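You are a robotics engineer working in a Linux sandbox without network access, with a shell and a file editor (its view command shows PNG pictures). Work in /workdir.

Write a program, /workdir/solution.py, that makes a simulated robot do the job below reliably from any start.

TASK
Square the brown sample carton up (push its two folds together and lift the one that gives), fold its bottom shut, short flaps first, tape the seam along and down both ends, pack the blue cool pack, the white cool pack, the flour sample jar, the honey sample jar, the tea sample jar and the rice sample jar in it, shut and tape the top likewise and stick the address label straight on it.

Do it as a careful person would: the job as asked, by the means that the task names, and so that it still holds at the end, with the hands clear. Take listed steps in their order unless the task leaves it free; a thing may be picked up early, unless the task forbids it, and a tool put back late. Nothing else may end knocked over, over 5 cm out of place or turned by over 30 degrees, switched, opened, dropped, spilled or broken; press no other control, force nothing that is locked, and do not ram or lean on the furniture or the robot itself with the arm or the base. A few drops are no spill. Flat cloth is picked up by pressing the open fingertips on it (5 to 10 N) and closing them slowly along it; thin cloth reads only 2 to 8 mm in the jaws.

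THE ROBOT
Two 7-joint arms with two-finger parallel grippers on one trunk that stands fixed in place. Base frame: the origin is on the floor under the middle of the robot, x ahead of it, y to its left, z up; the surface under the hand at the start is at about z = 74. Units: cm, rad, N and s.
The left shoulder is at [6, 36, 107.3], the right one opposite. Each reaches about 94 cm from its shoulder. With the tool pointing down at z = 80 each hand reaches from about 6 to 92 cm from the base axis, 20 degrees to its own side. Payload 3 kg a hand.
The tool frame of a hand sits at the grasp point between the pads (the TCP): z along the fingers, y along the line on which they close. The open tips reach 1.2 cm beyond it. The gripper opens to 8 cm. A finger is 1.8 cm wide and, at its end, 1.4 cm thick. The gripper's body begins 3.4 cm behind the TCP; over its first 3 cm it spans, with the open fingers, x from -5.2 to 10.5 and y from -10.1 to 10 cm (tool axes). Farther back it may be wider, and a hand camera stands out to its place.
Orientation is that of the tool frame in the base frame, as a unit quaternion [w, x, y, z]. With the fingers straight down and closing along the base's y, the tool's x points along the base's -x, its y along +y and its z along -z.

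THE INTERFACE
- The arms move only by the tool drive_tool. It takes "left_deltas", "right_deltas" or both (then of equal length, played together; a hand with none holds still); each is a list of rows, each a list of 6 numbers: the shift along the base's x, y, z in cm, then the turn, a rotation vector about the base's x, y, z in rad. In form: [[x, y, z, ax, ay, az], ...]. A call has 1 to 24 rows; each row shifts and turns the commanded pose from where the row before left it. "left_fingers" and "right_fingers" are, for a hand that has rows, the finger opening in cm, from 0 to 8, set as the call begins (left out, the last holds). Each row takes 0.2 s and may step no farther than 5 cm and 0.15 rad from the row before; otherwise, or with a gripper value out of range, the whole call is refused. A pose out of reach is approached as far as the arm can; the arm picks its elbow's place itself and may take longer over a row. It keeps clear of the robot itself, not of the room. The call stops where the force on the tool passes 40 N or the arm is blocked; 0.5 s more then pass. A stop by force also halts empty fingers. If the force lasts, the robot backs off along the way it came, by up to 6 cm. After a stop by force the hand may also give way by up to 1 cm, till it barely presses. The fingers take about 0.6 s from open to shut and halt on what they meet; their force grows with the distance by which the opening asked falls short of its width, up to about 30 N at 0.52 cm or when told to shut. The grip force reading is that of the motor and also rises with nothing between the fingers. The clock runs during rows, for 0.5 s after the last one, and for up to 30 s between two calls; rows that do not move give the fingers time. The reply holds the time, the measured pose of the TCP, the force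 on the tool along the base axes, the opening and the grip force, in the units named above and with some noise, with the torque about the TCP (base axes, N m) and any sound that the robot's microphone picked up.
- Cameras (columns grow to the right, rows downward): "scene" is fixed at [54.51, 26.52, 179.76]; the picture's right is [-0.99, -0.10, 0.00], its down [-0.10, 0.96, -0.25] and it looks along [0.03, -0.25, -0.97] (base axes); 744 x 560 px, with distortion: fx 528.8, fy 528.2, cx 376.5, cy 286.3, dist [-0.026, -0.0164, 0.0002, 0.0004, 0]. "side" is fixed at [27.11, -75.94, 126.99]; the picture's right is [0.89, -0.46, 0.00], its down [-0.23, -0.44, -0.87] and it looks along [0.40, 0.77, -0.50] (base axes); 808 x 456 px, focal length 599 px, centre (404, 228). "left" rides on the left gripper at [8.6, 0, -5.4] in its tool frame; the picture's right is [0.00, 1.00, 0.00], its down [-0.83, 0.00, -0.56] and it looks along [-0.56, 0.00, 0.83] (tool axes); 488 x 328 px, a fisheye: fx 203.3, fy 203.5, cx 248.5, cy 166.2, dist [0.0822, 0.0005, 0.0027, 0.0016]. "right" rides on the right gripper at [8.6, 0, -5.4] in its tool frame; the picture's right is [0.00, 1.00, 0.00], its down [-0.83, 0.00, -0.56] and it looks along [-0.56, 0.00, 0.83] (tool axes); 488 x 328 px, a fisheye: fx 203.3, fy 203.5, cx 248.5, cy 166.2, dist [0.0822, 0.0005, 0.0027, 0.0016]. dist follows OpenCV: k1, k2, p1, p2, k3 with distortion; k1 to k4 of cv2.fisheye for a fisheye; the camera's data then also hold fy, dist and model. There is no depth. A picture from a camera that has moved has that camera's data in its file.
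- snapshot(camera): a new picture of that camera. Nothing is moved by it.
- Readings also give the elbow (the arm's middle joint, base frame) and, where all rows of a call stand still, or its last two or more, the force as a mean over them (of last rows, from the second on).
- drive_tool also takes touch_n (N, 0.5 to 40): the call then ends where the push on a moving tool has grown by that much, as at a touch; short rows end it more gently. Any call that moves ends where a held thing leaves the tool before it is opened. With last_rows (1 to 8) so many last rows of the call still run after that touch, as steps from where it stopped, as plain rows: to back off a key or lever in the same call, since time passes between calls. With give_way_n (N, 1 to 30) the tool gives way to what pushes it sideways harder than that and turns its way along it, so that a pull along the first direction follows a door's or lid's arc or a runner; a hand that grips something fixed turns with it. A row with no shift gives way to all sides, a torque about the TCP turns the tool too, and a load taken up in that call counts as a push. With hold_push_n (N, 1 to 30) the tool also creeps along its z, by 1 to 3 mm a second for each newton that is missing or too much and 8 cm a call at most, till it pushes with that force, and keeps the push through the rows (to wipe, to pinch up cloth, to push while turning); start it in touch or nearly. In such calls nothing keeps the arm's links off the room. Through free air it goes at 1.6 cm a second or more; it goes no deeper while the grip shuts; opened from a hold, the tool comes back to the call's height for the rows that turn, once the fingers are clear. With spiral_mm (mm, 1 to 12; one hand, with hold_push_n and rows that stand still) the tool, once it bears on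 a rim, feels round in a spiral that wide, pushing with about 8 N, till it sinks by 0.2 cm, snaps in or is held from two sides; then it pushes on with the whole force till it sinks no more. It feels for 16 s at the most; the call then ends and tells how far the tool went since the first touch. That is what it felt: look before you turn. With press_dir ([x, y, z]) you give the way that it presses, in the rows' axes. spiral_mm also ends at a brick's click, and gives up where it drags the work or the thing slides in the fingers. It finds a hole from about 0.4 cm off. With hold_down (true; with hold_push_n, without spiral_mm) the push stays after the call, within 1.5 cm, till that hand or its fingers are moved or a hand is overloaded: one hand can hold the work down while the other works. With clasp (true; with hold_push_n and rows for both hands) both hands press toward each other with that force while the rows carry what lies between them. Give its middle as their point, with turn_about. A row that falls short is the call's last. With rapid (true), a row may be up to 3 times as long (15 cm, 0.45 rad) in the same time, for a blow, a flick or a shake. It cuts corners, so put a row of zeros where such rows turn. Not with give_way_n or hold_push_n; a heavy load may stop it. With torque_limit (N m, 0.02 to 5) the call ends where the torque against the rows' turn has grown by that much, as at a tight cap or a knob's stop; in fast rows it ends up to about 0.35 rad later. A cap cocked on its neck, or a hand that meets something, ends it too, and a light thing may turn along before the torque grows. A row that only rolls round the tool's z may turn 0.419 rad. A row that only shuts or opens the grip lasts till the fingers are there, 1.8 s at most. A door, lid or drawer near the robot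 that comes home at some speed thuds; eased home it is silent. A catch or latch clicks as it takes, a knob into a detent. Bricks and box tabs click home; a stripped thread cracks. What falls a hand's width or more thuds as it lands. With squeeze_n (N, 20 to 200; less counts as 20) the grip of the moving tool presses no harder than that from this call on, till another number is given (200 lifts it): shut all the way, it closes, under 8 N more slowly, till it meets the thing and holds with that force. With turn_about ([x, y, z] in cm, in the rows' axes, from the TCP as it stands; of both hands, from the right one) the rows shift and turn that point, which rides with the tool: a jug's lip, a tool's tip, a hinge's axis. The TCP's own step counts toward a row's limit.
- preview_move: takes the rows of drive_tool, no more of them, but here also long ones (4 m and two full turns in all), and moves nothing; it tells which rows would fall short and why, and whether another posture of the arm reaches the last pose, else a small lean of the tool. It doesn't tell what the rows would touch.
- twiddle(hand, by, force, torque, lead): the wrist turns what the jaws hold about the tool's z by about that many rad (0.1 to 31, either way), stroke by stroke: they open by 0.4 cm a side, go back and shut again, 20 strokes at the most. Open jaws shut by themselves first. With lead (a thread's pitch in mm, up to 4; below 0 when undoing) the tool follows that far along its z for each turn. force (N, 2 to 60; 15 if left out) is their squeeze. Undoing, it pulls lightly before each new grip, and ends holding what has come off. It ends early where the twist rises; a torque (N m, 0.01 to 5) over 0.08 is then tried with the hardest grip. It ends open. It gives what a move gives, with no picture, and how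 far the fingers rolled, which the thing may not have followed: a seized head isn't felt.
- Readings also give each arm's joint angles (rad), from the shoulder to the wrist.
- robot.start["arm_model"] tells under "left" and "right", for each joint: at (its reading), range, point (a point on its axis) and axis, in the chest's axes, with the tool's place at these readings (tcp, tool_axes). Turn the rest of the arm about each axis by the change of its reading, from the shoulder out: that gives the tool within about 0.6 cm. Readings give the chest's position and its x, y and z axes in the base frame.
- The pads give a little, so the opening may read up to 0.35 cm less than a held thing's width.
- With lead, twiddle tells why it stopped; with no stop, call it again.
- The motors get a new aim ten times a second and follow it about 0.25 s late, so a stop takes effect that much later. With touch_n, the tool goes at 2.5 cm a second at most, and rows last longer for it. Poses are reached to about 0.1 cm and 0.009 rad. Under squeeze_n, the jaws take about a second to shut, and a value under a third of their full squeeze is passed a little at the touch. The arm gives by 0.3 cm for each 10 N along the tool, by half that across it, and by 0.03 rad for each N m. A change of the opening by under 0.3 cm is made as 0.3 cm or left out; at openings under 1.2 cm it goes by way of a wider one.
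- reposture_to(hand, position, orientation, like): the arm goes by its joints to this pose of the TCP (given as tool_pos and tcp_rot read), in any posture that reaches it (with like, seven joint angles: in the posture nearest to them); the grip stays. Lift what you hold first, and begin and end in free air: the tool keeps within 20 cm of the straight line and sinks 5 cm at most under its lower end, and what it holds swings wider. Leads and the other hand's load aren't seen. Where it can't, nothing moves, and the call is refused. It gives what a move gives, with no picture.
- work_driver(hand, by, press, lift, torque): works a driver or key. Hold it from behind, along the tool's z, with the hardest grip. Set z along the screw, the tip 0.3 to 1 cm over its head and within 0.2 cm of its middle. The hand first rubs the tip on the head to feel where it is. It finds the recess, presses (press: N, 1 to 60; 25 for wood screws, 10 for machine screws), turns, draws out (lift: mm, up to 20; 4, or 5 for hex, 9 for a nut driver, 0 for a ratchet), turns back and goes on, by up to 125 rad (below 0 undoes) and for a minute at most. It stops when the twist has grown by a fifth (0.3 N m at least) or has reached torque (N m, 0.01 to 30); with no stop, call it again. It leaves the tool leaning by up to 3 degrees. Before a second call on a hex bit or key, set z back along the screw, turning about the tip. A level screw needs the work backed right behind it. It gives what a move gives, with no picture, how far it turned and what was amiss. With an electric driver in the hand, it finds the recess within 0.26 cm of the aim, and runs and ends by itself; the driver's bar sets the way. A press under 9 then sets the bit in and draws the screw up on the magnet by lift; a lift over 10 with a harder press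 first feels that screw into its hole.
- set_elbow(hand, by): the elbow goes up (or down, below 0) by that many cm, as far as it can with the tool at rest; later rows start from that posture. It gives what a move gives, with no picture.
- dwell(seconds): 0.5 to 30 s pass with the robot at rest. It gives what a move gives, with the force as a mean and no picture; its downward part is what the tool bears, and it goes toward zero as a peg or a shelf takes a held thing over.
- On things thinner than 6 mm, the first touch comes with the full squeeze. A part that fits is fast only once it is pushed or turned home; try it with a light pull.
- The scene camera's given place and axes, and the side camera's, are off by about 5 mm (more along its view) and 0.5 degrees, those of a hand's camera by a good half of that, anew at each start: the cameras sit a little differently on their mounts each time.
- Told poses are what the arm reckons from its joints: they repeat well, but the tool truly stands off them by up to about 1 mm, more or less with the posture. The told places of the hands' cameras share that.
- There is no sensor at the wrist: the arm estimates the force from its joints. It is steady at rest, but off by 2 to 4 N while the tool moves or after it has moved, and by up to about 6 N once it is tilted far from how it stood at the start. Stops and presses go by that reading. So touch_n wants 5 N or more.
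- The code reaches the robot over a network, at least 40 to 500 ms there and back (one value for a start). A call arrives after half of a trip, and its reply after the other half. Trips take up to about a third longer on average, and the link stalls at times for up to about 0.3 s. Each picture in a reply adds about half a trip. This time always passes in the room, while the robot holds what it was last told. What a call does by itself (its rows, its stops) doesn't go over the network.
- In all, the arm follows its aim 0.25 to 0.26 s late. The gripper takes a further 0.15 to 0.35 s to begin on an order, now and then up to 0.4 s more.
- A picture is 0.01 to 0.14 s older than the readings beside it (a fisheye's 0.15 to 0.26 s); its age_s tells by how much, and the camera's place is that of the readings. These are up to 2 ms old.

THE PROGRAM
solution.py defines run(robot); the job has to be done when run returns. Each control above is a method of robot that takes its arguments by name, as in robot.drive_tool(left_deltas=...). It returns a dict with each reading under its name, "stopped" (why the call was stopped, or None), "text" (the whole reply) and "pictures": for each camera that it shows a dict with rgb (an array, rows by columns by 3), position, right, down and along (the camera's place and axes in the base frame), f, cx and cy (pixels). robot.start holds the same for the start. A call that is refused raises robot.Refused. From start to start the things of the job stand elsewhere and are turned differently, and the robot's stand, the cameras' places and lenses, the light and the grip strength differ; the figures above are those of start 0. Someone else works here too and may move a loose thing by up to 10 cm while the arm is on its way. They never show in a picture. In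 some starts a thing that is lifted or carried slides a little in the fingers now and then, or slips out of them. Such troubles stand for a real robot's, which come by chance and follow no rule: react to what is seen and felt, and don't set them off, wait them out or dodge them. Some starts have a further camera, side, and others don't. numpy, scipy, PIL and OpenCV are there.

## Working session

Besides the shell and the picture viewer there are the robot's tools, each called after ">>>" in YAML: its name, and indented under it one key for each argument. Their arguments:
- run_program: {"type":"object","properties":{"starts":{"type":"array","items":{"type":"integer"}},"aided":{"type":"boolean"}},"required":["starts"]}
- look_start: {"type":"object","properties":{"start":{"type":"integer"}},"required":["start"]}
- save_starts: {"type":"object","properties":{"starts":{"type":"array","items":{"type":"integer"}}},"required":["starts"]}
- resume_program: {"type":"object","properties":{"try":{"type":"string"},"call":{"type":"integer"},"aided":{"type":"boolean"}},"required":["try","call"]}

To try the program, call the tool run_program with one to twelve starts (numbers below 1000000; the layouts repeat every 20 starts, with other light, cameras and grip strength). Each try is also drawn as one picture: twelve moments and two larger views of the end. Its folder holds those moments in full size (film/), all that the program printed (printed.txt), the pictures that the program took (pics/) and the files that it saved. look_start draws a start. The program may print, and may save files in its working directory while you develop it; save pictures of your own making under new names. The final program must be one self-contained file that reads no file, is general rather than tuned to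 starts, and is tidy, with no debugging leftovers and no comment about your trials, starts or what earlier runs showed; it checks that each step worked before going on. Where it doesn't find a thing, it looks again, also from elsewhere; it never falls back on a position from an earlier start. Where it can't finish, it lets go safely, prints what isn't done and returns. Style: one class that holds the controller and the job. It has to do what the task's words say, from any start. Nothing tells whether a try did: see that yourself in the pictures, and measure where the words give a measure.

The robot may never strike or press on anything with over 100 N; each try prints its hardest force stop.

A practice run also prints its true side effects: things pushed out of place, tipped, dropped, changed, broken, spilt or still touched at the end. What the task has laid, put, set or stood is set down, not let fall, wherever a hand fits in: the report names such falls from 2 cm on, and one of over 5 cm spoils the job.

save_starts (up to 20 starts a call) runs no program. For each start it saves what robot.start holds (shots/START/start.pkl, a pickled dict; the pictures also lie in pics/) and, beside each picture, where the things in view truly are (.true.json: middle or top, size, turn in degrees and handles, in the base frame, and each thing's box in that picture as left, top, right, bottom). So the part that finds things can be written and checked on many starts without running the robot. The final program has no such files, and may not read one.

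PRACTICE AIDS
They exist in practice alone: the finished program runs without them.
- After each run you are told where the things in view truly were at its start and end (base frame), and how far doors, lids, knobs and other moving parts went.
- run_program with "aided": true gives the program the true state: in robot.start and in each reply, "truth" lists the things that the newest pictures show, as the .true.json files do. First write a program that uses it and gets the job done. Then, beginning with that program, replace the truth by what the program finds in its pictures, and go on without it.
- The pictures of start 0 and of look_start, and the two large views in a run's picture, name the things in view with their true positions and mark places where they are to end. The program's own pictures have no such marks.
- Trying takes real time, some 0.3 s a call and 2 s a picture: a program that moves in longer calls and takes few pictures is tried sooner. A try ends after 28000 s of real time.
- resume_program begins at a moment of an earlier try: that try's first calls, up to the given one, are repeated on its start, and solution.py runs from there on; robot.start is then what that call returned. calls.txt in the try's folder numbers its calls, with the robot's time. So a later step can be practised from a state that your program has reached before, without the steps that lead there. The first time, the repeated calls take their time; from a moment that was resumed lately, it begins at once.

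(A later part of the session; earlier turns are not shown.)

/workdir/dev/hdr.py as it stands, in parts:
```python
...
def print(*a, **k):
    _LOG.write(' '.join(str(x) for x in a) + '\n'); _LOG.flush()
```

```bash
cd /workdir; ls; ls dev runs; cat dev/lib0.py dev/hdr.py dev/mk.sh dev/lg
```

```text
__pycache__
dev
pics
runs
shots
solution.py
start0
v
dev:
cam.py
e1.py
e2.py
e3.py
e4.py
e5.py
hdr.py
kin.py
lg
lib0.py
mk.sh
mont.py
t_ik.py
vw.py

runs:
002_start2
003_start9
004_start9
005_start9
006_start9
007_start9
008_start9
009_start9
010_start9
011_start9
012_start9
import numpy as np, cv2, time, pickle
from scipy.spatial.transform import Rotation as Rot
np.set_printoptions(precision=2, suppress=True, linewidth=170)
V = lambda *a: np.array(a, float)
def unit(v):
    v = np.asarray(v, float); return v / np.linalg.norm(v)
def rot(axis, deg):
    return Rot.from_rotvec(unit(axis) * np.radians(deg)).as_matrix()
X, Y, Z = np.eye(3)
DOWN = np.diag([-1., 1, -1])
def frame(z, x):
    z = unit(z); x = unit(x - z * np.dot(x, z)); return np.column_stack([x, np.cross(z, x), z])
def frame_zy(z, y):
    z = unit(z); y = unit(y - z * np.dot(y, z)); return np.column_stack([np.cross(y, z), y, z])
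class Dev:
    def __init__(s, robot):
        s.r = robot; s.last = robot.start; s.n = 0; s.saved = 0; s.cmd = {h: (s.pos(h), s.ori(h)) for h in ('left', 'right')}
    def pos(s, h): return np.array(s.last[h + '_tool_pos'], float)
    def ori(s, h):
        w, x, y, z = s.last[h + '_tcp_rot']; return Rot.from_quat([x, y, z, w]).as_matrix()
    def force(s, h): return np.array(s.last[h + '_force'], float)
    def width(s, h): return s.last[h + '_gripper_width']
    def call(s, name, **kw):
        t = time.time()
        r = getattr(s.r, name)(**kw); s.n += 1
        if 'left_tool_pos' in r: s.last = r
        s.dt = time.time() - t
        for h in ('left', 'right'):
            if name == 'drive_tool' and h + '_deltas' in kw:
                p, R = s.cmd[h]
                for d in kw[h + '_deltas']:
                    p = p + np.array(d[:3]); R = Rot.from_rotvec(d[3:]).as_matrix() @ R
                s.cmd[h] = (p, R)
            if name in ('reposture_to',) or r['stopped'] or 'out of reach' in r['text'] or 'hold_push_n' in kw or 'give_way_n' in kw: s.cmd[h] = (s.pos(h), s.ori(h))
        return r
    def show(s, tag='', hands=('left', 'right'), q=False):
        r = s.last
        out = f"[{s.n}] {r['t']:.0f}s {tag}"
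        for h in hands:
            out += f" {h[0].upper()}{s.pos(h).round(2).tolist()} F{s.force(h).round(0).astype(int).tolist()} w{s.width(h):.2f}"
            if q: out += f" q{np.array(r[h+'_joint angles']).round(1).tolist()}"
        out += ' ' + s.angs()
        for line in r['text'].split('\n'):
            if line and not line.startswith(('t:', 'left_', 'right_', 'chest', 'left joints allow', 'right joints allow', 'stops so far')): out += '\n     | ' + line[:150]
        print(out.replace(', ', ','))
    def truth(s, r=None, keys=('',)):
        r = r or s.last
        for t in r.get('truth', []) or []:
            if any(k in t['name'] for k in keys):
                n = t['name'].replace('brown sample carton', 'C')
                if 'moves' in t: print('     T', n, 'now', t['now'], 'c', t['centre'], 'piv', t['pivot'], 'ax', t['axis'])
                else: print('     T', n, {k: v for k, v in t.items() if k not in ('name', 'box')})
    def path(s, paths, step=4.0, turn=0.13, fingers=None, tag='', quiet=False, **kw):
        """paths: {hand: [(p, R), ...]} way points with equal counts"""
        hands = list(paths); cur = {h: s.cmd[h] for h in hands}
        rows = {h: [] for h in hands}
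        for i in range(len(paths[hands[0]])):
            d = {}
            for h in hands:
                p, R = paths[h][i]
                p = cur[h][0] if p is None else np.asarray(p, float); R = cur[h][1] if R is None else R
                d[h] = (p - cur[h][0], Rot.from_matrix(R @ cur[h][1].T).as_rotvec()); cur[h] = (p, R)
            n = max(1, *[int(np.ceil(max(np.linalg.norm(a) / step, np.linalg.norm(b) / turn) - 1e-6)) for a, b in d.values()])
            for h in hands: rows[h] += [list(map(float, np.r_[d[h][0] / n, d[h][1] / n]))] * n
        N = len(rows[hands[0]])
        for k in range(0, N, 24):
            a = {h + '_deltas': rows[h][k:k + 24] for h in hands}
            for h, w in (fingers or {}).items(): a[h + '_fingers'] = float(w)
            r = s.call('drive_tool', **a, **kw)
            if r['stopped']: break
        if not quiet: s.show(tag, hands)
        return r
    def go(s, h, p=None, R=None, w=None, **kw):
        return s.path({h: [(p, R)]}, fingers=None if w is None else {h: w}, **kw)
    def by(s, h, d, **kw): return s.go(h, s.cmd[h][0] + np.asarray(d, float), **kw)
    def grip(s, h, w, rows=4, tag='grip', **kw):
        r = s.call('drive_tool', **{h + '_deltas': [[0] * 6] * rows, h + '_fingers': float(w)}, **kw); s.show(tag, [h]); return r
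    def snap(s, cam, name=None):
        r = s.call('snapshot', camera=cam); p = r['pictures'][cam]
        s.saved += 1
        pickle.dump({'pic': p, 'read': {k: v for k, v in s.last.items() if k != 'pictures'}, 'truth': r.get('truth')}, open(f'{name or s.saved}_{cam}.pkl', 'wb'))
        s.lastsnap = r
        return p
    def look(s, h, eye, at, up=None, **kw):
        """put the hand camera at eye, looking at a point; up = direction of the picture's top"""
        al = unit(np.asarray(at, float) - eye)
        dn = -np.asarray(up if up is not None else -X, float); dn = unit(dn - al * (dn @ al)); rt = np.cross(dn, al)
        C = np.column_stack([V(0, 1, 0), unit(V(-.83, 0, -.56)), unit(V(-.56, 0, .83))])
        R = np.column_stack([rt, dn, al]) @ C.T
        R = Rot.from_matrix(R).as_matrix()
        return s.go(h, np.asarray(eye, float) - R @ V(8.6, 0, -5.4), R, **kw)
    keys = None
    def angs(s, r=None):
        r = r or s.last; o = []
        for t in r.get('truth', []) or []:
            n = t['name'].replace('brown sample carton', '').strip()
            if 'moves' in t:
                k = ''.join(w[0] if w != 'back' else 'k' for w in n.split()[:2])
                if s.keys is None or k in s.keys: o.append(k + f"={t['now']:.0f}")
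            elif n == '': o.append(f"C{t['centre']}y{t['yaw']:.0f}t{t['tilt']}")
        return ' '.join(sorted(o))
    def rows(s, tag='', **kw):
        kw = {k: (np.array([list(r) + [0] * (6 - len(r)) for r in v], float).tolist() if k.endswith('deltas') else v) for k, v in kw.items()}
        r = s.call('drive_tool', **kw); s.show(tag); return r
    def tv(s, name, key='now'):
        for t in s.last['truth']:
            if t['name'].endswith(name): return t[key]
_LOG = open('log.txt', 'w')
def print(*a, **k):
    _LOG.write(' '.join(str(x) for x in a) + '\n'); _LOG.flush()
#!/bin/bash
cd /workdir/dev; cat hdr.py cam.py lib0.py "$@" > /workdir/solution.py; python3 -m py_compile /workdir/solution.py
#!/bin/bash
d=$(ls -d /workdir/runs/*/ | tail -${2:-1} | head -1); echo $d; cat $d/log.txt | cut -c1-${1:-200}; tail -5 $d/printed.txt
```

```bash
cd /workdir; cat dev/cam.py dev/kin.py dev/mont.py dev/vw.py; cat shots/9/pics/000_scene.true.json | head -c 5000
```

```text
import numpy as np, cv2, pickle, json
def project(c, P):
    P = np.asarray(P, float); d = P - np.asarray(c['position'])
    x, y, z = d @ np.asarray(c['right']), d @ np.asarray(c['down']), d @ np.asarray(c['along'])
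    k = c.get('dist'); fy = c.get('fy', c['f'])
    if c.get('model') == 'fisheye':
        r = np.hypot(x, y) + 1e-9; t = np.arctan2(r, z); t2 = t * t
        td = t * (1 + t2 * (k[0] + t2 * (k[1] + t2 * (k[2] + t2 * k[3])))); u, v = td * x / r, td * y / r
    else:
        u, v = x / z, y / z
        if k is not None:
            r2 = u * u + v * v; g = 1 + r2 * (k[0] + r2 * (k[1] + r2 * k[4]))
            u, v = u * g + 2 * k[2] * u * v + k[3] * (r2 + 2 * u * u), v * g + k[2] * (r2 + 2 * v * v) + 2 * k[3] * u * v
    return np.stack([c['f'] * u + c['cx'], fy * v + c['cy']], -1)
def ray(c, uv):
    uv = np.asarray(uv, float); k = c.get('dist')
    u, v = (uv[..., 0] - c['cx']) / c['f'], (uv[..., 1] - c['cy']) / c.get('fy', c['f'])
    if c.get('model') == 'fisheye':
        td = np.hypot(u, v) + 1e-9; t = td.copy()
        for _ in range(20):
            t2 = t * t; t = td / (1 + t2 * (k[0] + t2 * (k[1] + t2 * (k[2] + t2 * k[3]))))
        x, y, z = np.sin(t) * u / td, np.sin(t) * v / td, np.cos(t)
    else:
        x, y = u, v
        if k is not None:
            for _ in range(10):
                r2 = x * x + y * y; g = 1 + r2 * (k[0] + r2 * (k[1] + r2 * k[4]))
                x, y = (u - 2 * k[2] * x * y - k[3] * (r2 + 2 * x * x)) / g, (v - k[2] * (r2 + 2 * y * y) - 2 * k[3] * x * y) / g
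        z = np.ones_like(x)
    d = x[..., None] * np.asarray(c['right']) + y[..., None] * np.asarray(c['down']) + z[..., None] * np.asarray(c['along'])
    return d / np.linalg.norm(d, axis=-1, keepdims=True)
def on_z(c, uv, z):
    d = ray(c, uv); p = np.asarray(c['position']); return p + d * ((z - p[2]) / d[..., 2])[..., None]
def ortho(c, o, ex, ey, nx, ny, res):
    """picture of the plane o + i*res*ex + j*res*ey"""
    i, j = np.meshgrid(np.arange(nx) * res, np.arange(ny) * res)
    P = np.asarray(o, float) + i[..., None] * np.asarray(ex, float) + j[..., None] * np.asarray(ey, float)
    uv = project(c, P).astype(np.float32)
    return cv2.remap(c['rgb'], uv[..., 0], uv[..., 1], cv2.INTER_CUBIC)
def triang(obs):
    A = np.zeros((3, 3)); b = np.zeros(3)
    for c, uv in obs:
        d = ray(c, np.array(uv, float)); M = np.eye(3) - np.outer(d, d); A += M; b += M @ np.asarray(c['position'])
    return np.linalg.solve(A, b)
def loadpic(path):
    if path.endswith('.pkl'): return pickle.load(open(path, 'rb'))['pic']
    c = json.load(open(path.replace('.png', '.json'))); c['rgb'] = cv2.imread(path)[..., ::-1].copy(); return c
def save(path, rgb): cv2.imwrite(path, np.ascontiguousarray(rgb[..., ::-1]))
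import numpy as np
from scipy.spatial.transform import Rotation as Rot
class Arm:
    def __init__(s, m, chest=(0, 0, 107.3)):
        s.at = np.array(m['at']); s.lo, s.hi = np.array(m['range']).T
        s.pt = np.array(m['point']) + chest; s.ax = np.array(m['axis']); s.ax /= np.linalg.norm(s.ax, axis=1)[:, None]
        s.tcp = np.array(m['tcp']) + chest; s.R = np.array(m['tool_axes']).T
    def fk(s, q):
        R = np.eye(3); t = np.zeros(3); P = []; A = []
        for i in range(7):
            P.append(R @ s.pt[i] + t); A.append(R @ s.ax[i])
            a = s.ax[i]; K = np.array([[0, -a[2], a[1]], [a[2], 0, -a[0]], [-a[1], a[0], 0]]); d = q[i] - s.at[i]
            Ri = np.eye(3) + np.sin(d) * K + (1 - np.cos(d)) * K @ K
            t = t + R @ (s.pt[i] - Ri @ s.pt[i]); R = R @ Ri
        return R @ s.tcp + t, R @ s.R, np.array(P), np.array(A)
    def ik(s, p, R, q, n=60, center=0.0):
        q = np.array(q, float)
        for it in range(n):
            p0, R0, P, A = s.fk(q)
            e = np.r_[(p - p0) / 30, Rot.from_matrix(R @ R0.T).as_rotvec()]
            if np.linalg.norm(e) < 2e-4 and (not center or it > 15): break
            J = np.vstack([np.cross(A, p0 - P).T / 30, A.T])
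            m = (2 * q - s.lo - s.hi) / (s.hi - s.lo); w = 1 / (1 + 20 * m ** 8)
            Jw = J * w; Ji = Jw.T @ np.linalg.inv(Jw @ J.T + 1e-4 * np.eye(6))
            dq = Ji @ e
            if center: dq += (np.eye(7) - Ji @ J) @ (-center * m ** 5)
            dq *= min(1, .3 / np.abs(dq).max()); q = np.clip(q + dq, s.lo + .01, s.hi - .01)
        return q, np.linalg.norm(e)
    def margin(s, q): return np.minimum(q - s.lo, s.hi - q)
    def follow(s, poses, q, center=0.2):
        p0, R0 = s.fk(q)[:2]; out = []
        for p, R in poses:
            rv = Rot.from_matrix(R @ R0.T).as_rotvec(); n = int(max(np.linalg.norm(p - p0) / 6, np.linalg.norm(rv) / .25)) + 1
            for k in range(1, n + 1): q, e = s.ik(p0 + (p - p0) * k / n, Rot.from_rotvec(rv * k / n).as_matrix() @ R0, q, center=center)
            out.append((q, e)); p0, R0 = p, R
        return out
import sys
from vw import *
# usage: mont.py [run] cols scale crop(x0,y0,x1,y1 or -) names...
a=sys.argv[1:]; run=last()
if a[0].startswith('r'): run=glob.glob('/workdir/runs/'+a[0][1:]+'*')[0]+'/'; a=a[1:]
cols,sc=int(a[0]),float(a[1]); crop=None if a[2]=='-' else list(map(int,a[2].split(',')))
files=[]
for n in a[3:]: files+=sorted(glob.glob(run+'pics/'+n+'.png'))
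ims=[]
for f in files:
    im=cv2.imread(f)
    if crop: im=im[crop[1]:crop[3],crop[0]:crop[2]]
    im=cv2.resize(im,None,fx=sc,fy=sc,interpolation=cv2.INTER_AREA if sc<1 else cv2.INTER_CUBIC)
    cv2.putText(im,f.split('/')[-1][:-4],(3,14),0,.5,(0,255,255),1); ims.append(im)
h=max(i.shape[0] for i in ims); w=max(i.shape[1] for i in ims)
W=np.zeros((h*((len(ims)+cols-1)//cols),w*cols,3),np.uint8)
for k,i in enumerate(ims): W[k//cols*h:k//cols*h+i.shape[0],k%cols*w:k%cols*w+i.shape[1]]=i
cv2.imwrite('/workdir/v/a.png',W); print(len(ims),W.shape)
from cam import *
from scipy.spatial.transform import Rotation as Rot
import glob
def pose(d,h):
    r=d['read']; w,x,y,z=r[h+'_tcp_rot']; return np.array(r[h+'_tool_pos']),Rot.from_quat([x,y,z,w]).as_matrix()
def grid(im,step,ox=0,oy=0):
    im=im.copy()
    for i in range(ox%step,im.shape[1],step): im[::5,i]=(0,255,0)
    for i in range(oy%step,im.shape[0],step): im[i,::5]=(0,255,0)
    if ox<im.shape[1]: im[::2,ox]=(255,0,0)
    if oy<im.shape[0]: im[oy,::2]=(255,0,0)
    return im
def last(n=-1): return sorted(glob.glob('/workdir/runs/*'))[n]+'/'
def L(name,run=None): return pickle.load(open(glob.glob((run or last())+name+'*.pkl')[0],'rb'))
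{"time_s": 0.0, "things": [{"name": "brown sample carton", "centre": [59.0, -8.5, 74.2], "size": [24.0, 10.1, 0.4], "yaw": -90.0, "tilt": 0, "foot_top_z": [74.0, 74.3]}, {"name": "blue cool pack", "centre": [45.9, 35.7, 75.2], "size": [5.0, 8.5, 2.4], "yaw": -120.0, "tilt": 0, "foot_top_z": [74.0, 76.4], "box": [369, 141, 401, 175]}, {"name": "brown sample carton inside", "top": [54.5, -8.5, 82.8], "size": [22.8, 15.8], "yaw": -90.0}, {"name": "white cool pack", "centre": [57.3, 36.7, 75.2], "size": [5.0, 8.5, 2.4], "yaw": -44.0, "tilt": 0, "foot_top_z": [74.0, 76.4], "box": [407, 158, 444, 185]}, {"name": "flour sample jar", "centre": [48.5, 10.0, 76.0], "size": [4.7, 4.7, 4.1], "yaw": -102.0, "tilt": 0, "foot_top_z": [74.0, 78.1], "box": [338, 229, 358, 253]}, {"name": "honey sample jar", "centre": [44.9, 18.2, 76.0], "size": [4.7, 4.7, 4.1], "yaw": 13.0, "tilt": 0, "foot_top_z": [74.0, 78.1], "box": [340, 196, 359, 219]}, {"name": "tea sample jar", "centre": [57.0, 10.0, 76.0], "size": [4.7, 4.7, 4.1], "yaw": -75.0, "tilt": 0, "foot_top_z": [74.0, 78.1], "box": [370, 243, 389, 267]}, {"name": "rice sample jar", "centre": [44.9, 26.5, 76.0], "size": [4.7, 4.7, 4.1], "yaw": 106.0, "tilt": 0, "foot_top_z": [74.0, 78.1], "box": [356, 170, 375, 194]}, {"name": "address label", "centre": [72.0, 16.5, 81.5], "size": [7.6, 11.4, 0.0], "yaw": -90.0, "tilt": 0, "foot_top_z": [81.4, 81.6], "box": [422, 226, 481, 274]}, {"name": "brown sample carton left bottom flap", "centre": [50.0, -5.0, 74.9], "handles": [[46.5, -7.7, 75.0]], "moves": "turns", "axis": [0.0, -1.0, 0.03], "pivot": [54.3, -5.0, 74.9], "now": 0.0, "shut_open": [90.0, 0.0], "box": [291, 262, 357, 336]}, {"name": "brown sample carton front bottom flap", "centre": [49.6, -8.5, 74.2], "handles": [[46.1, -4.6, 74.2]],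 "moves": "turns", "axis": [0.0, 1.0, 0.0], "pivot": [53.9, -8.5, 74.2], "now": 0.0, "shut_open": [90.0, 0.0], "box": [290, 262, 325, 338]}, {"name": "brown sample carton left wall", "centre": [59.0, -5.0, 74.9], "moves": "turns", "axis": [-1.0, 0.0, 0.0], "pivot": [59.0, -13.5, 75.0], "now": 2.0, "shut_open": [90.0, 0.0], "box": [324, 275, 393, 355]}, {"name": "brown sample carton back bottom flap", "centre": [49.6, -25.5, 75.2], "handles": [[46.1, -29.4, 75.2]], "moves": "turns", "axis": [0.0, -1.0, 0.0], "pivot": [53.9, -25.5, 75.2], "now": 0.0, "shut_open": [90.0, 0.0], "box": [235, 322, 322, 435]}, {"name": "brown sample carton left top flap", "centre": [68.0, -5.0, 74.9], "handles": [[71.5, -5.0, 74.9]], "moves": "turns", "axis": [0.0, 1.0, -0.03], "pivot": [63.7, -5.0, 74.9], "now": 0.0, "shut_open": [90.0, 0.0], "box": [361, 293, 426, 371]}, {"name": "brown sample carton back wall", "centre": [59.0, -25.5, 75.2], "moves": "turns", "axis": [-1.0, 0.0, 0.0], "pivot": [59.0, -37.5, 75.0], "now": 178.0, "shut_open": [90.0, 0.0], "box": [268, 337, 363, 459]}, {"name": "brown sample carton front top flap", "centre": [68.4, -8.5, 74.2], "handles": [[71.9, -8.5, 74.2]], "moves": "turns", "axis": [0.0, -1.0, 0.0], "pivot": [64.1, -8.5, 74.2], "now": 0.0, "shut_open": [90.0, 0.0], "box": [362, 310, 426, 395]}]}
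```

View /workdir/start0/pics/000_scene.png

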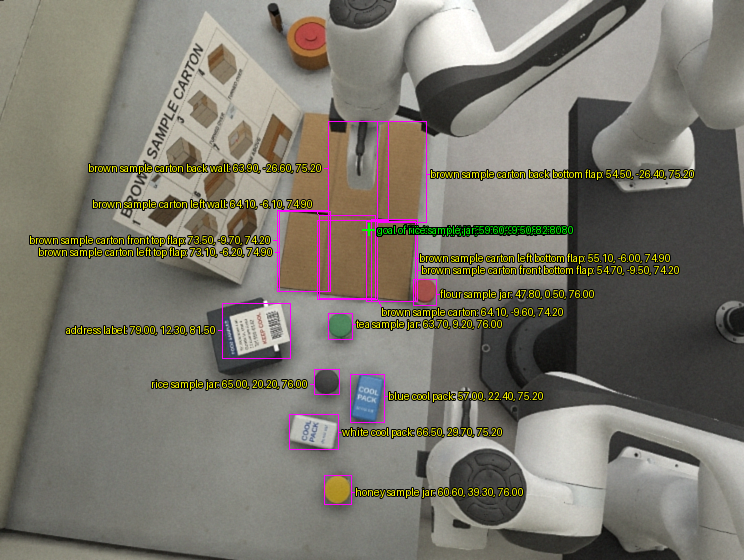

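```bash
cd /workdir; cat dev/e5.py; echo -----; cat dev/e4.py; for r in 010 011 012; do echo $r; cat runs/${r}_start9/log.txt | cut -c1-220 | tail -40; done
```

```text
def run(robot):
    s = Dev(robot); s.keys = ('lw',)
    s.snap('side')
    def side_pose(sg, tilt, y, z):      # sg=+1 left hand; finger side face at y, lowest corner at z
        R = rot(X, -sg * tilt) @ frame(-Z, sg * Y)
        return (V(59, y, z + (1.8 * np.sin(np.radians(tilt)) if tilt > 0 else 0)) - R @ V(-.9, 0, 1.2), R)
    def strad(tilt, y, z):
        R = rot(X, -tilt) @ DOWN
        return (V(59, y, z + 1.4 * np.sin(np.radians(tilt))) - R @ V(0, 4, 1.2), R)
    cfgs = [(0, 0, 2, 0), (0, 0, 2, 2), (6, -6, 2, 0), ('s', 0, 2.5, 0), ('s', 0, 1.2, 0), ('s', -6, 2.5, 0), ('s', 0, 5, 0), (8, -8, 0, 2.5)]
    for lt, rt, ll, rl in cfgs:
        c = s.tv('carton', 'centre'); yl = c[1] + 12; yr = yl - 41
        LP = (lambda y, z: strad(5.5, y, z)) if lt == 's' else (lambda y, z: side_pose(1, lt, y, z))
        RP = lambda y, z: side_pose(-1, rt, y, z)
        s.path({'left': [LP(yl + 1, 85)], 'right': [RP(yr - 1, 85)]}, fingers={'left': 8 if lt == 's' else 4, 'right': 4}, quiet=True)
        s.path({'left': [LP(yl + 1, 74.12)], 'right': [RP(yr - 1, 74.12)]}, step=2.5, quiet=True)
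        s.path({'left': [LP(yl - .45, 74.12)], 'right': [RP(yr + .45, 74.12)]}, step=.3, quiet=True)
        print('CFG', lt, rt, ll, rl)
        s.path({'left': [LP(yl - .55, 74.12 + ll)], 'right': [RP(yr + .55, 74.12 + rl)]}, step=.5, tag='lift')
        o = ''
        for i in range(16):
            r = s.call('drive_tool', right_deltas=[[0,.1,0,0,0,0],[0]*6], left_deltas=[[0,-.1,0,0,0,0],[0]*6])
            o += f" {s.force('left')[1]:.0f}:{s.tv('left wall'):.1f}"
            if r['stopped'] or s.tv('left wall') > 4.5: break
        print(o); s.show()
        s.path({'left': [LP(yl + .2, 74.4)], 'right': [RP(yr - .2, 74.4)]}, step=.5, quiet=True)
        s.path({'left': [LP(yl + 1.2, 74.4), LP(yl + 1.2, 85)], 'right': [RP(yr - 1.2, 74.4), RP(yr - 1.2, 85)]}, tag='released')
        if s.tv('left wall') > 2.2:
            s.go('right', V(59, yl - 18, 85), quiet=True); s.go('right', V(59, yl - 18, 76.5), step=1.5, tag='flatten'); s.go('right', V(59, yl - 18, 85), quiet=True)
-----
def run(robot):
    s = Dev(robot); s.keys = ('lw','rw','kw')
    def wall():
        for n, f in (('left wall', 1), ('right wall', 1), ('back wall', -1)):
            a = s.tv(n)
            if a is not None: return a if f > 0 else 180 - a
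    RR = rot(X, 9) @ DOWN; tip = V(0,4,1.2)
    s.cmd['right'] = (s.pos('right') + V(0,0.1,-.3), RR)
    p0 = s.cmd['right'][0] + RR @ tip; a0 = wall()
    def TP(a, lift=0):
        R = rot(X, np.interp(a, [80, 95], [9, -3])) @ DOWN
        r, r0 = np.radians(a), np.radians(a0)
        return (p0 + V(0, 17 * (np.cos(r0) - np.cos(r)), 17 * (np.sin(r) - np.sin(r0)) + lift) - R @ tip, R)
    s.path({'right': [TP(a) for a in np.linspace(a0, 100, 6)[1:]]}, tag='100')
    s.path({'right': [TP(a) for a in np.linspace(100, 130, 6)[1:]]}, tag='130')
    s.path({'right': [TP(a) for a in np.linspace(130, 150, 6)[1:]]}, tag='150')
    s.snap('side')
    for i in range(6): s.by('right', V(0,0,2), step=.5)
    s.call('dwell', seconds=3); s.show(); s.snap('side')
    s.call('dwell', seconds=10); s.show()
    s.go('left', V(59,0,100), frame(-Z,Y))
010
[1] 25s arc30 L[59.07,1.99,75.34] F[0,6,3] w3.99 R[58.96,-34.15,83.86] F[1,-6,-1] w7.99 C[58.9,-10.9,74.3]y-90t1 lw=28 rw=28
[2] 26s arc50 L[59.1,-0.09,75.34] F[-1,2,3] w3.99 R[58.89,-35.52,85.4] F[0,-5,-1] w7.99 C[58.9,-13.1,74.5]y-90t1 lw=32 rw=32
     | stopped in row 4 (left hand): the force on the tool passed its limit at 40 N (the readings are from after the stop); the commanded pose is now the mea
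[3] 27s arc70 L[59.1,-0.22,75.33] F[-4,2,4] w3.99 R[58.91,-35.71,85.58] F[1,-5,1] w7.99 C[58.9,-13.2,74.6]y-90t2 lw=31 rw=31
     | stopped in row 2 (left hand): the force on the tool passed its limit at 40 N (the readings are from after the stop); the commanded pose is now the mea
[4] 29s arc80 L[59.13,-10.09,75.68] F[-1,5,2] w3.99 R[59.12,-34.85,92.32] F[0,-5,5] w7.99 C[59.1,-23.7,74.5]y-90t2 lw=82 rw=82
[6] 30s  R[59.15,-34.82,92.09] F[1,-5,10] w7.99 C[59.1,-23.7,74.2]y-90t0 lw=81 rw=81
[8] 32s  L[59.0,-7.24,76.69] F[1,-1,4] w3.99 C[59.1,-23.7,74.2]y-90t0 lw=81 rw=81
[9] 34s  L[59.05,7.78,101.64] F[0,0,2] w3.99 C[59.1,-23.2,74.2]y-90t0 rw=79
011
[1] 36s 100 R[59.14,-28.36,92.93] F[0,-1,11] w7.99 C[59.1,-22.4,74.2]y-90t0 kw=82 rw=98
[2] 38s 130 R[58.99,-20.38,88.82] F[0,1,3] w7.99 C[59.0,-23.5,74.2]y-90t0 kw=48 lw=132 rw=132
[3] 39s 150 R[59.61,-17.87,87.99] F[0,1,1] w7.99 C[59.6,-21.6,74.2]y-90t0 kw=45 lw=135 rw=135
     | stopped in row 5 (right hand): the force on the tool passed its limit at 52 N (the readings are from after the stop); the commanded pose is now the me
[5] 40s  R[59.56,-18.01,89.93] F[1,-1,-1] w7.99 C[59.6,-21.7,74.2]y-90t0 kw=55 lw=125 rw=125
[6] 42s  R[59.56,-18.04,91.9] F[1,-1,0] w7.99 C[59.6,-21.7,74.2]y-90t0 kw=69 lw=111 rw=111
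[7] 43s  R[59.62,-18.01,93.89] F[2,-1,-1] w7.99 C[59.6,-21.7,74.2]y-90t0 kw=101 lw=79 rw=79
[8] 45s  R[59.62,-17.99,95.87] F[1,-2,-2] w7.99 C[59.6,-21.7,74.2]y-90t0 kw=104 lw=76 rw=76
[9] 46s  R[59.6,-18.02,97.89] F[1,-2,-1] w7.99 C[59.6,-21.7,74.2]y-90t0 kw=104 lw=76 rw=76
[10] 47s  R[59.6,-18.03,99.89] F[1,-1,0] w7.99 C[59.6,-21.7,74.2]y-90t0 kw=104 lw=76 rw=76
[11] 51s  L[59.06,7.84,101.63] F[-1,-1,3] w3.99 R[59.6,-18.03,99.89] F[1,-1,0] w7.99 C[59.6,-21.7,74.2]y-90t0 kw=104 lw=76 rw=76
[13] 62s  L[59.06,7.84,101.63] F[-1,-1,3] w3.99 R[59.6,-18.03,99.89] F[1,-1,0] w7.99 C[59.6,-21.7,74.2]y-90t0 kw=104 lw=76 rw=76
[14] 63s  L[58.94,-0.19,100.04] F[-1,2,3] w3.99 C[59.6,-21.7,74.2]y-90t0 kw=104 lw=76 rw=76
012
CFG 0 0 2 2
[27] 32s lift L[59.52,7.83,79.41] F[0,3,5] w3.99 R[58.97,-35.1,77.97] F[0,-1,0] w3.99 C[59.1,-5.2,74.2]y-91t0 lw=2
     | stopped in row 5 (left hand): the force on the tool passed its limit at 40 N (the readings are from after the stop); the commanded pose is now the mea
 2:2.0 2:2.0 -0:2.0 0:2.0 -0:2.0 1:2.0 1:2.0 2:2.0 1:2.0 1:2.0 2:2.0 2:2.0 2:2.0 3:2.0 3:2.0 2:2.0
[43] 49s  L[59.54,6.34,79.63] F[-2,2,8] w4.03 R[58.96,-33.41,78.04] F[1,-1,0] w3.99 C[59.2,-5.6,74.2]y-90t0 lw=2
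[45] 51s released L[59.72,7.13,79.4] F[-1,0,6] w4.03 R[58.98,-34.94,76.56] F[1,-2,-1] w3.99 C[59.2,-6.2,74.2]y-90t0 lw=2
     | stopped in row 3 (left hand): the force on the tool passed its limit at 45 N (the readings are from after the stop); the commanded pose is now the mea
CFG 6 -6 2 0
[49] 57s lift L[59.44,6.8,79.43] F[-1,1,4] w4.03 R[59.09,-35.67,76.12] F[1,-2,1] w3.99 C[59.2,-6.4,74.6]y-90t2 lw=2
     | stopped in row 8 (left hand): the force on the tool passed its limit at 40 N (the readings are from after the stop); the commanded pose is now the mea
 1:2.0 3:2.0 2:2.0 4:2.0 3:2.0 4:2.0 4:2.0 4:2.0 3:2.0 4:2.0 3:2.0 3:2.0 3:2.0 2:2.0 3:2.0 3:2.0
[65] 73s  L[59.5,5.14,79.74] F[-1,3,12] w4.03 R[59.15,-34.17,76.22] F[0,-5,3] w3.99 C[59.2,-7.1,74.5]y-89t2 lw=2
[67] 75s released L[59.69,6.12,79.47] F[-2,0,8] w4.03 R[59.14,-35.61,76.15] F[1,0,3] w3.99 C[59.5,-8.4,74.6]y-90t2 lw=2
     | stopped in row 3 (left hand): the force on the tool passed its limit at 44 N (the readings are from after the stop); the commanded pose is now the mea
CFG s 0 2.5 0
[71] 85s lift L[59.02,-0.6,78.22] F[0,7,0] w7.99 R[59.04,-38.01,76.02] F[-2,-8,11] w4.03 C[59.5,-8.6,75.8]y-90t4 lw=2
 9:2.0 10:2.0 12:2.0 10:2.0 11:2.0 12:2.0 12:2.0 13:2.0 13:2.0 14:2.0 14:2.0 14:2.0 15:2.0 16:2.0 16:2.0 12:2.0
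[87] 100s  L[59.07,-1.92,78.07] F[0,12,1] w7.99 R[59.14,-36.49,76.2] F[-1,-11,15] w4.03 C[59.5,-9.9,75.7]y-90t4 lw=2
[89] 103s released L[59.0,0.89,86.7] F[-1,1,2] w7.99 R[58.99,-39.57,86.1] F[0,-2,-2] w3.99 C[59.3,-12.2,74.2]y-90t0 lw=2
CFG s 0 1.2 0
[93] 110s lift L[59.06,-4.18,76.76] F[-1,11,1] w7.99 R[58.98,-42.06,75.28] F[0,-12,-1] w3.99 C[59.3,-12.2,74.8]y-90t1 lw=2
 14:2.0 16:2.0 18:2.3 20:2.3 22:2.3 23:2.2 26:2.2 29:2.0 32:2.0 33:2.0 35:2.0 38:2.0 -0:2.0
[106] 122s  L[59.32,-4.36,76.51] F[-1,0,1] w7.99 R[58.99,-41.93,75.27] F[0,-1,0] w3.99 C[59.5,-12.0,74.2]y-90t0 lw=2
     | stopped in row 2 (right hand): the force on the tool passed its limit at 40 N (the readings are from after the stop); the commanded pose is now the me
[108] 124s released L[59.05,-2.67,86.69] F[0,-1,1] w7.99 R[58.97,-43.41,86.18] F[1,-1,0] w3.99 C[59.5,-12.0,74.2]y-90t0 lw=2
CFG s -6 2.5 0
[112] 130s lift L[59.14,-3.84,78.12] F[-1,10,1] w7.99 R[58.92,-41.7,75.33] F[2,-12,-2] w3.99 C[59.5,-11.8,75.7]y-90t3 lw=2
 11:2.0 13:2.0 14:2.0 18:6.1
[116] 134s  L[59.27,-3.85,78.12] F[-1,18,3] w8.02 R[58.93,-41.65,75.33] F[1,-19,-1] w3.99 C[59.6,-11.8,75.4]y-91t5 lw=6
[118] 137s released L[59.03,-2.5,86.72] F[1,0,2] w7.99 R[58.91,-43.05,86.21] F[0,0,-1] w3.99 C[59.5,-11.8,74.2]y-90t0 lw=2
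CFG s 0 5 0
[122] 144s lift L[59.13,-3.8,80.66] F[-1,5,1] w7.99 R[58.95,-41.49,75.25] F[1,-8,-1] w3.99 C[59.5,-11.7,77.4]y-90t7 lw=2
 8:2.0 10:2.0 12:2.0 14:2.0 17:2.0 17:7.1
[128] 150s  L[59.26,-3.8,80.59] F[-2,17,3] w8.02 R[58.94,-41.42,75.27] F[0,-19,0] w3.99 C[59.6,-11.6,77.0]y-90t9 lw=7
[130] 154s released L[59.08,-2.35,86.6] F[0,-1,2] w7.99 R[58.96,-42.93,86.19] F[0,-2,-1] w3.99 C[59.5,-11.7,74.2]y-90t0 lw=2
CFG 8 -8 0 2.5
[134] 162s lift L[59.2,1.36,75.42] F[-2,13,6] w3.99 R[58.9,-41.29,77.89] F[2,-11,-1] w3.99 C[59.5,-11.6,74.5]y-90t1 lw=7
 15:10.4
[135] 162s  L[59.19,1.28,75.42] F[-2,15,8] w3.99 R[58.96,-41.28,77.94] F[2,-12,0] w3.99 C[59.5,-11.7,74.2]y-90t0 lw=10
[137] 165s released L[59.07,2.65,86.21] F[0,-1,2] w3.99 R[58.95,-42.52,86.34] F[1,-2,0] w3.99 C[59.5,-11.6,74.2]y-90t0 lw=2
```

```bash
cd /workdir; grep -l "tape gun" shots/*/pics/*.true.json | head -50 | tr '\n' ' '; python3 - <<'E'
import json,glob,pickle
for s in (9,12,2,0):
  for f in glob.glob(f'shots/{s}/pics/*.true.json'):
    for t in json.load(open(f))['things']:
        if 'gun' in t['name'] or 'leaf' in t['name'] or 'tape' in t['name']: print(s,f[-20:],t)
st=pickle.load(open('shots/9/start.pkl','rb'))
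print(st['arm_model']['right']['range'])
E
ls v; ls runs/003_start9 runs/004_start9 runs/002_start2| head -80
```

```text
[[-2.86234, 2.86234], [-1.72788, 1.72788], [-2.86234, 2.86234], [0.10472, 3.03687], [-2.86234, 2.86234], [-0.57596, 3.12414], [-3.64774, 2.07694]]
a.png
leaf.png
m0.png
m12.png
m18.png
m6.png
sides.png
runs/002_start2:
calls.txt
film
film.png
g1_right.pkl
g2_right.pkl
g3_right.pkl
g4_right.pkl
g5_right.pkl
g6_scene.pkl
g7_side.pkl
pics
printed.txt
solution.py

runs/003_start9:
calls.txt
film
film.png
h1_side.pkl
h2_side.pkl
h3_side.pkl
h4_side.pkl
h5_left.pkl
h6_left.pkl
pics
printed.txt
solution.py

runs/004_start9:
1_side.pkl
2_scene.pkl
3_side.pkl
4_side.pkl
5_side.pkl
6_side.pkl
calls.txt
film
film.png
pics
printed.txt
solution.py
```

```bash
cd /workdir; grep -i "gun" runs/002_start2/printed.txt runs/003_start9/printed.txt runs/004_start9/printed.txt | cut -c1-400 | head -8; cd dev; python3 mont.py r002 3 1 - '*right'; cat t_ik.py
```

```text
runs/002_start2/printed.txt:     T red tape gun {'centre': [64.2, -54.4, 76.9], 'size': [30.7, 12.5, 5.8], 'yaw': -5.0, 'tilt': 0, 'foot_top_z': [74.0, 79.8], 'handles': [[54.8, -55.4, 76.9]]}
6 (656, 1464, 3)
from kin import *; from lib0 import *
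st=pickle.load(open('../shots/9/start.pkl','rb')); A={h:Arm(st['arm_model'][h]) for h in ('left','right')}
print(A['right'].fk([ 0.24,0.65,-0.5,1.77,0.23,0.7,1.26])[0],'vs 72.31 -51.41 88.18')
def gun(roller,s,al,ug=3.5):
    a=np.radians(al); u=-np.cos(a)*s-np.sin(a)*Z; v=-np.sin(a)*s+np.cos(a)*Z
    return roller-(23.26-ug)*u+3.08*v, np.column_stack([-u,v,np.cross(s,Z)])
for cx,cy in ((45,-15),(50,-15),(58,-15),(50,-5),(58,-5)):
  for psi in (0,25,45,65,90):
    o=f'c=({cx},{cy}) psi={psi}:'
    for top in (93.4,84.9):
        s=V(-np.sin(np.radians(psi)),np.cos(np.radians(psi)),0); c=V(cx,cy,top)
        poses=[(V(50,-45,105),DOWN),gun(c-16*s+5*Z,s,90),gun(c-13.5*s-5*Z,s,90),gun(c-12*s+1.2*Z,s,80),gun(c+1.2*Z,s,50),gun(c+12*s+1.2*Z,s,30),gun(c+13.5*s-5*Z,s,30),gun(c+13.5*s-5*Z,s,60)]
        r=A['right'].follow(poses,A['right'].at)[1:]
        M=np.array([A['right'].margin(q) for q,e in r]); 
        o+=f'  top{top:.0f} err={max(e for q,e in r):.3f} margin={M.min():.2f} j{M.min(0).argmin()+1} elbowz={min(A["right"].fk(q)[2][3][2] for q,e in r):.0f}'
    print(o)
```

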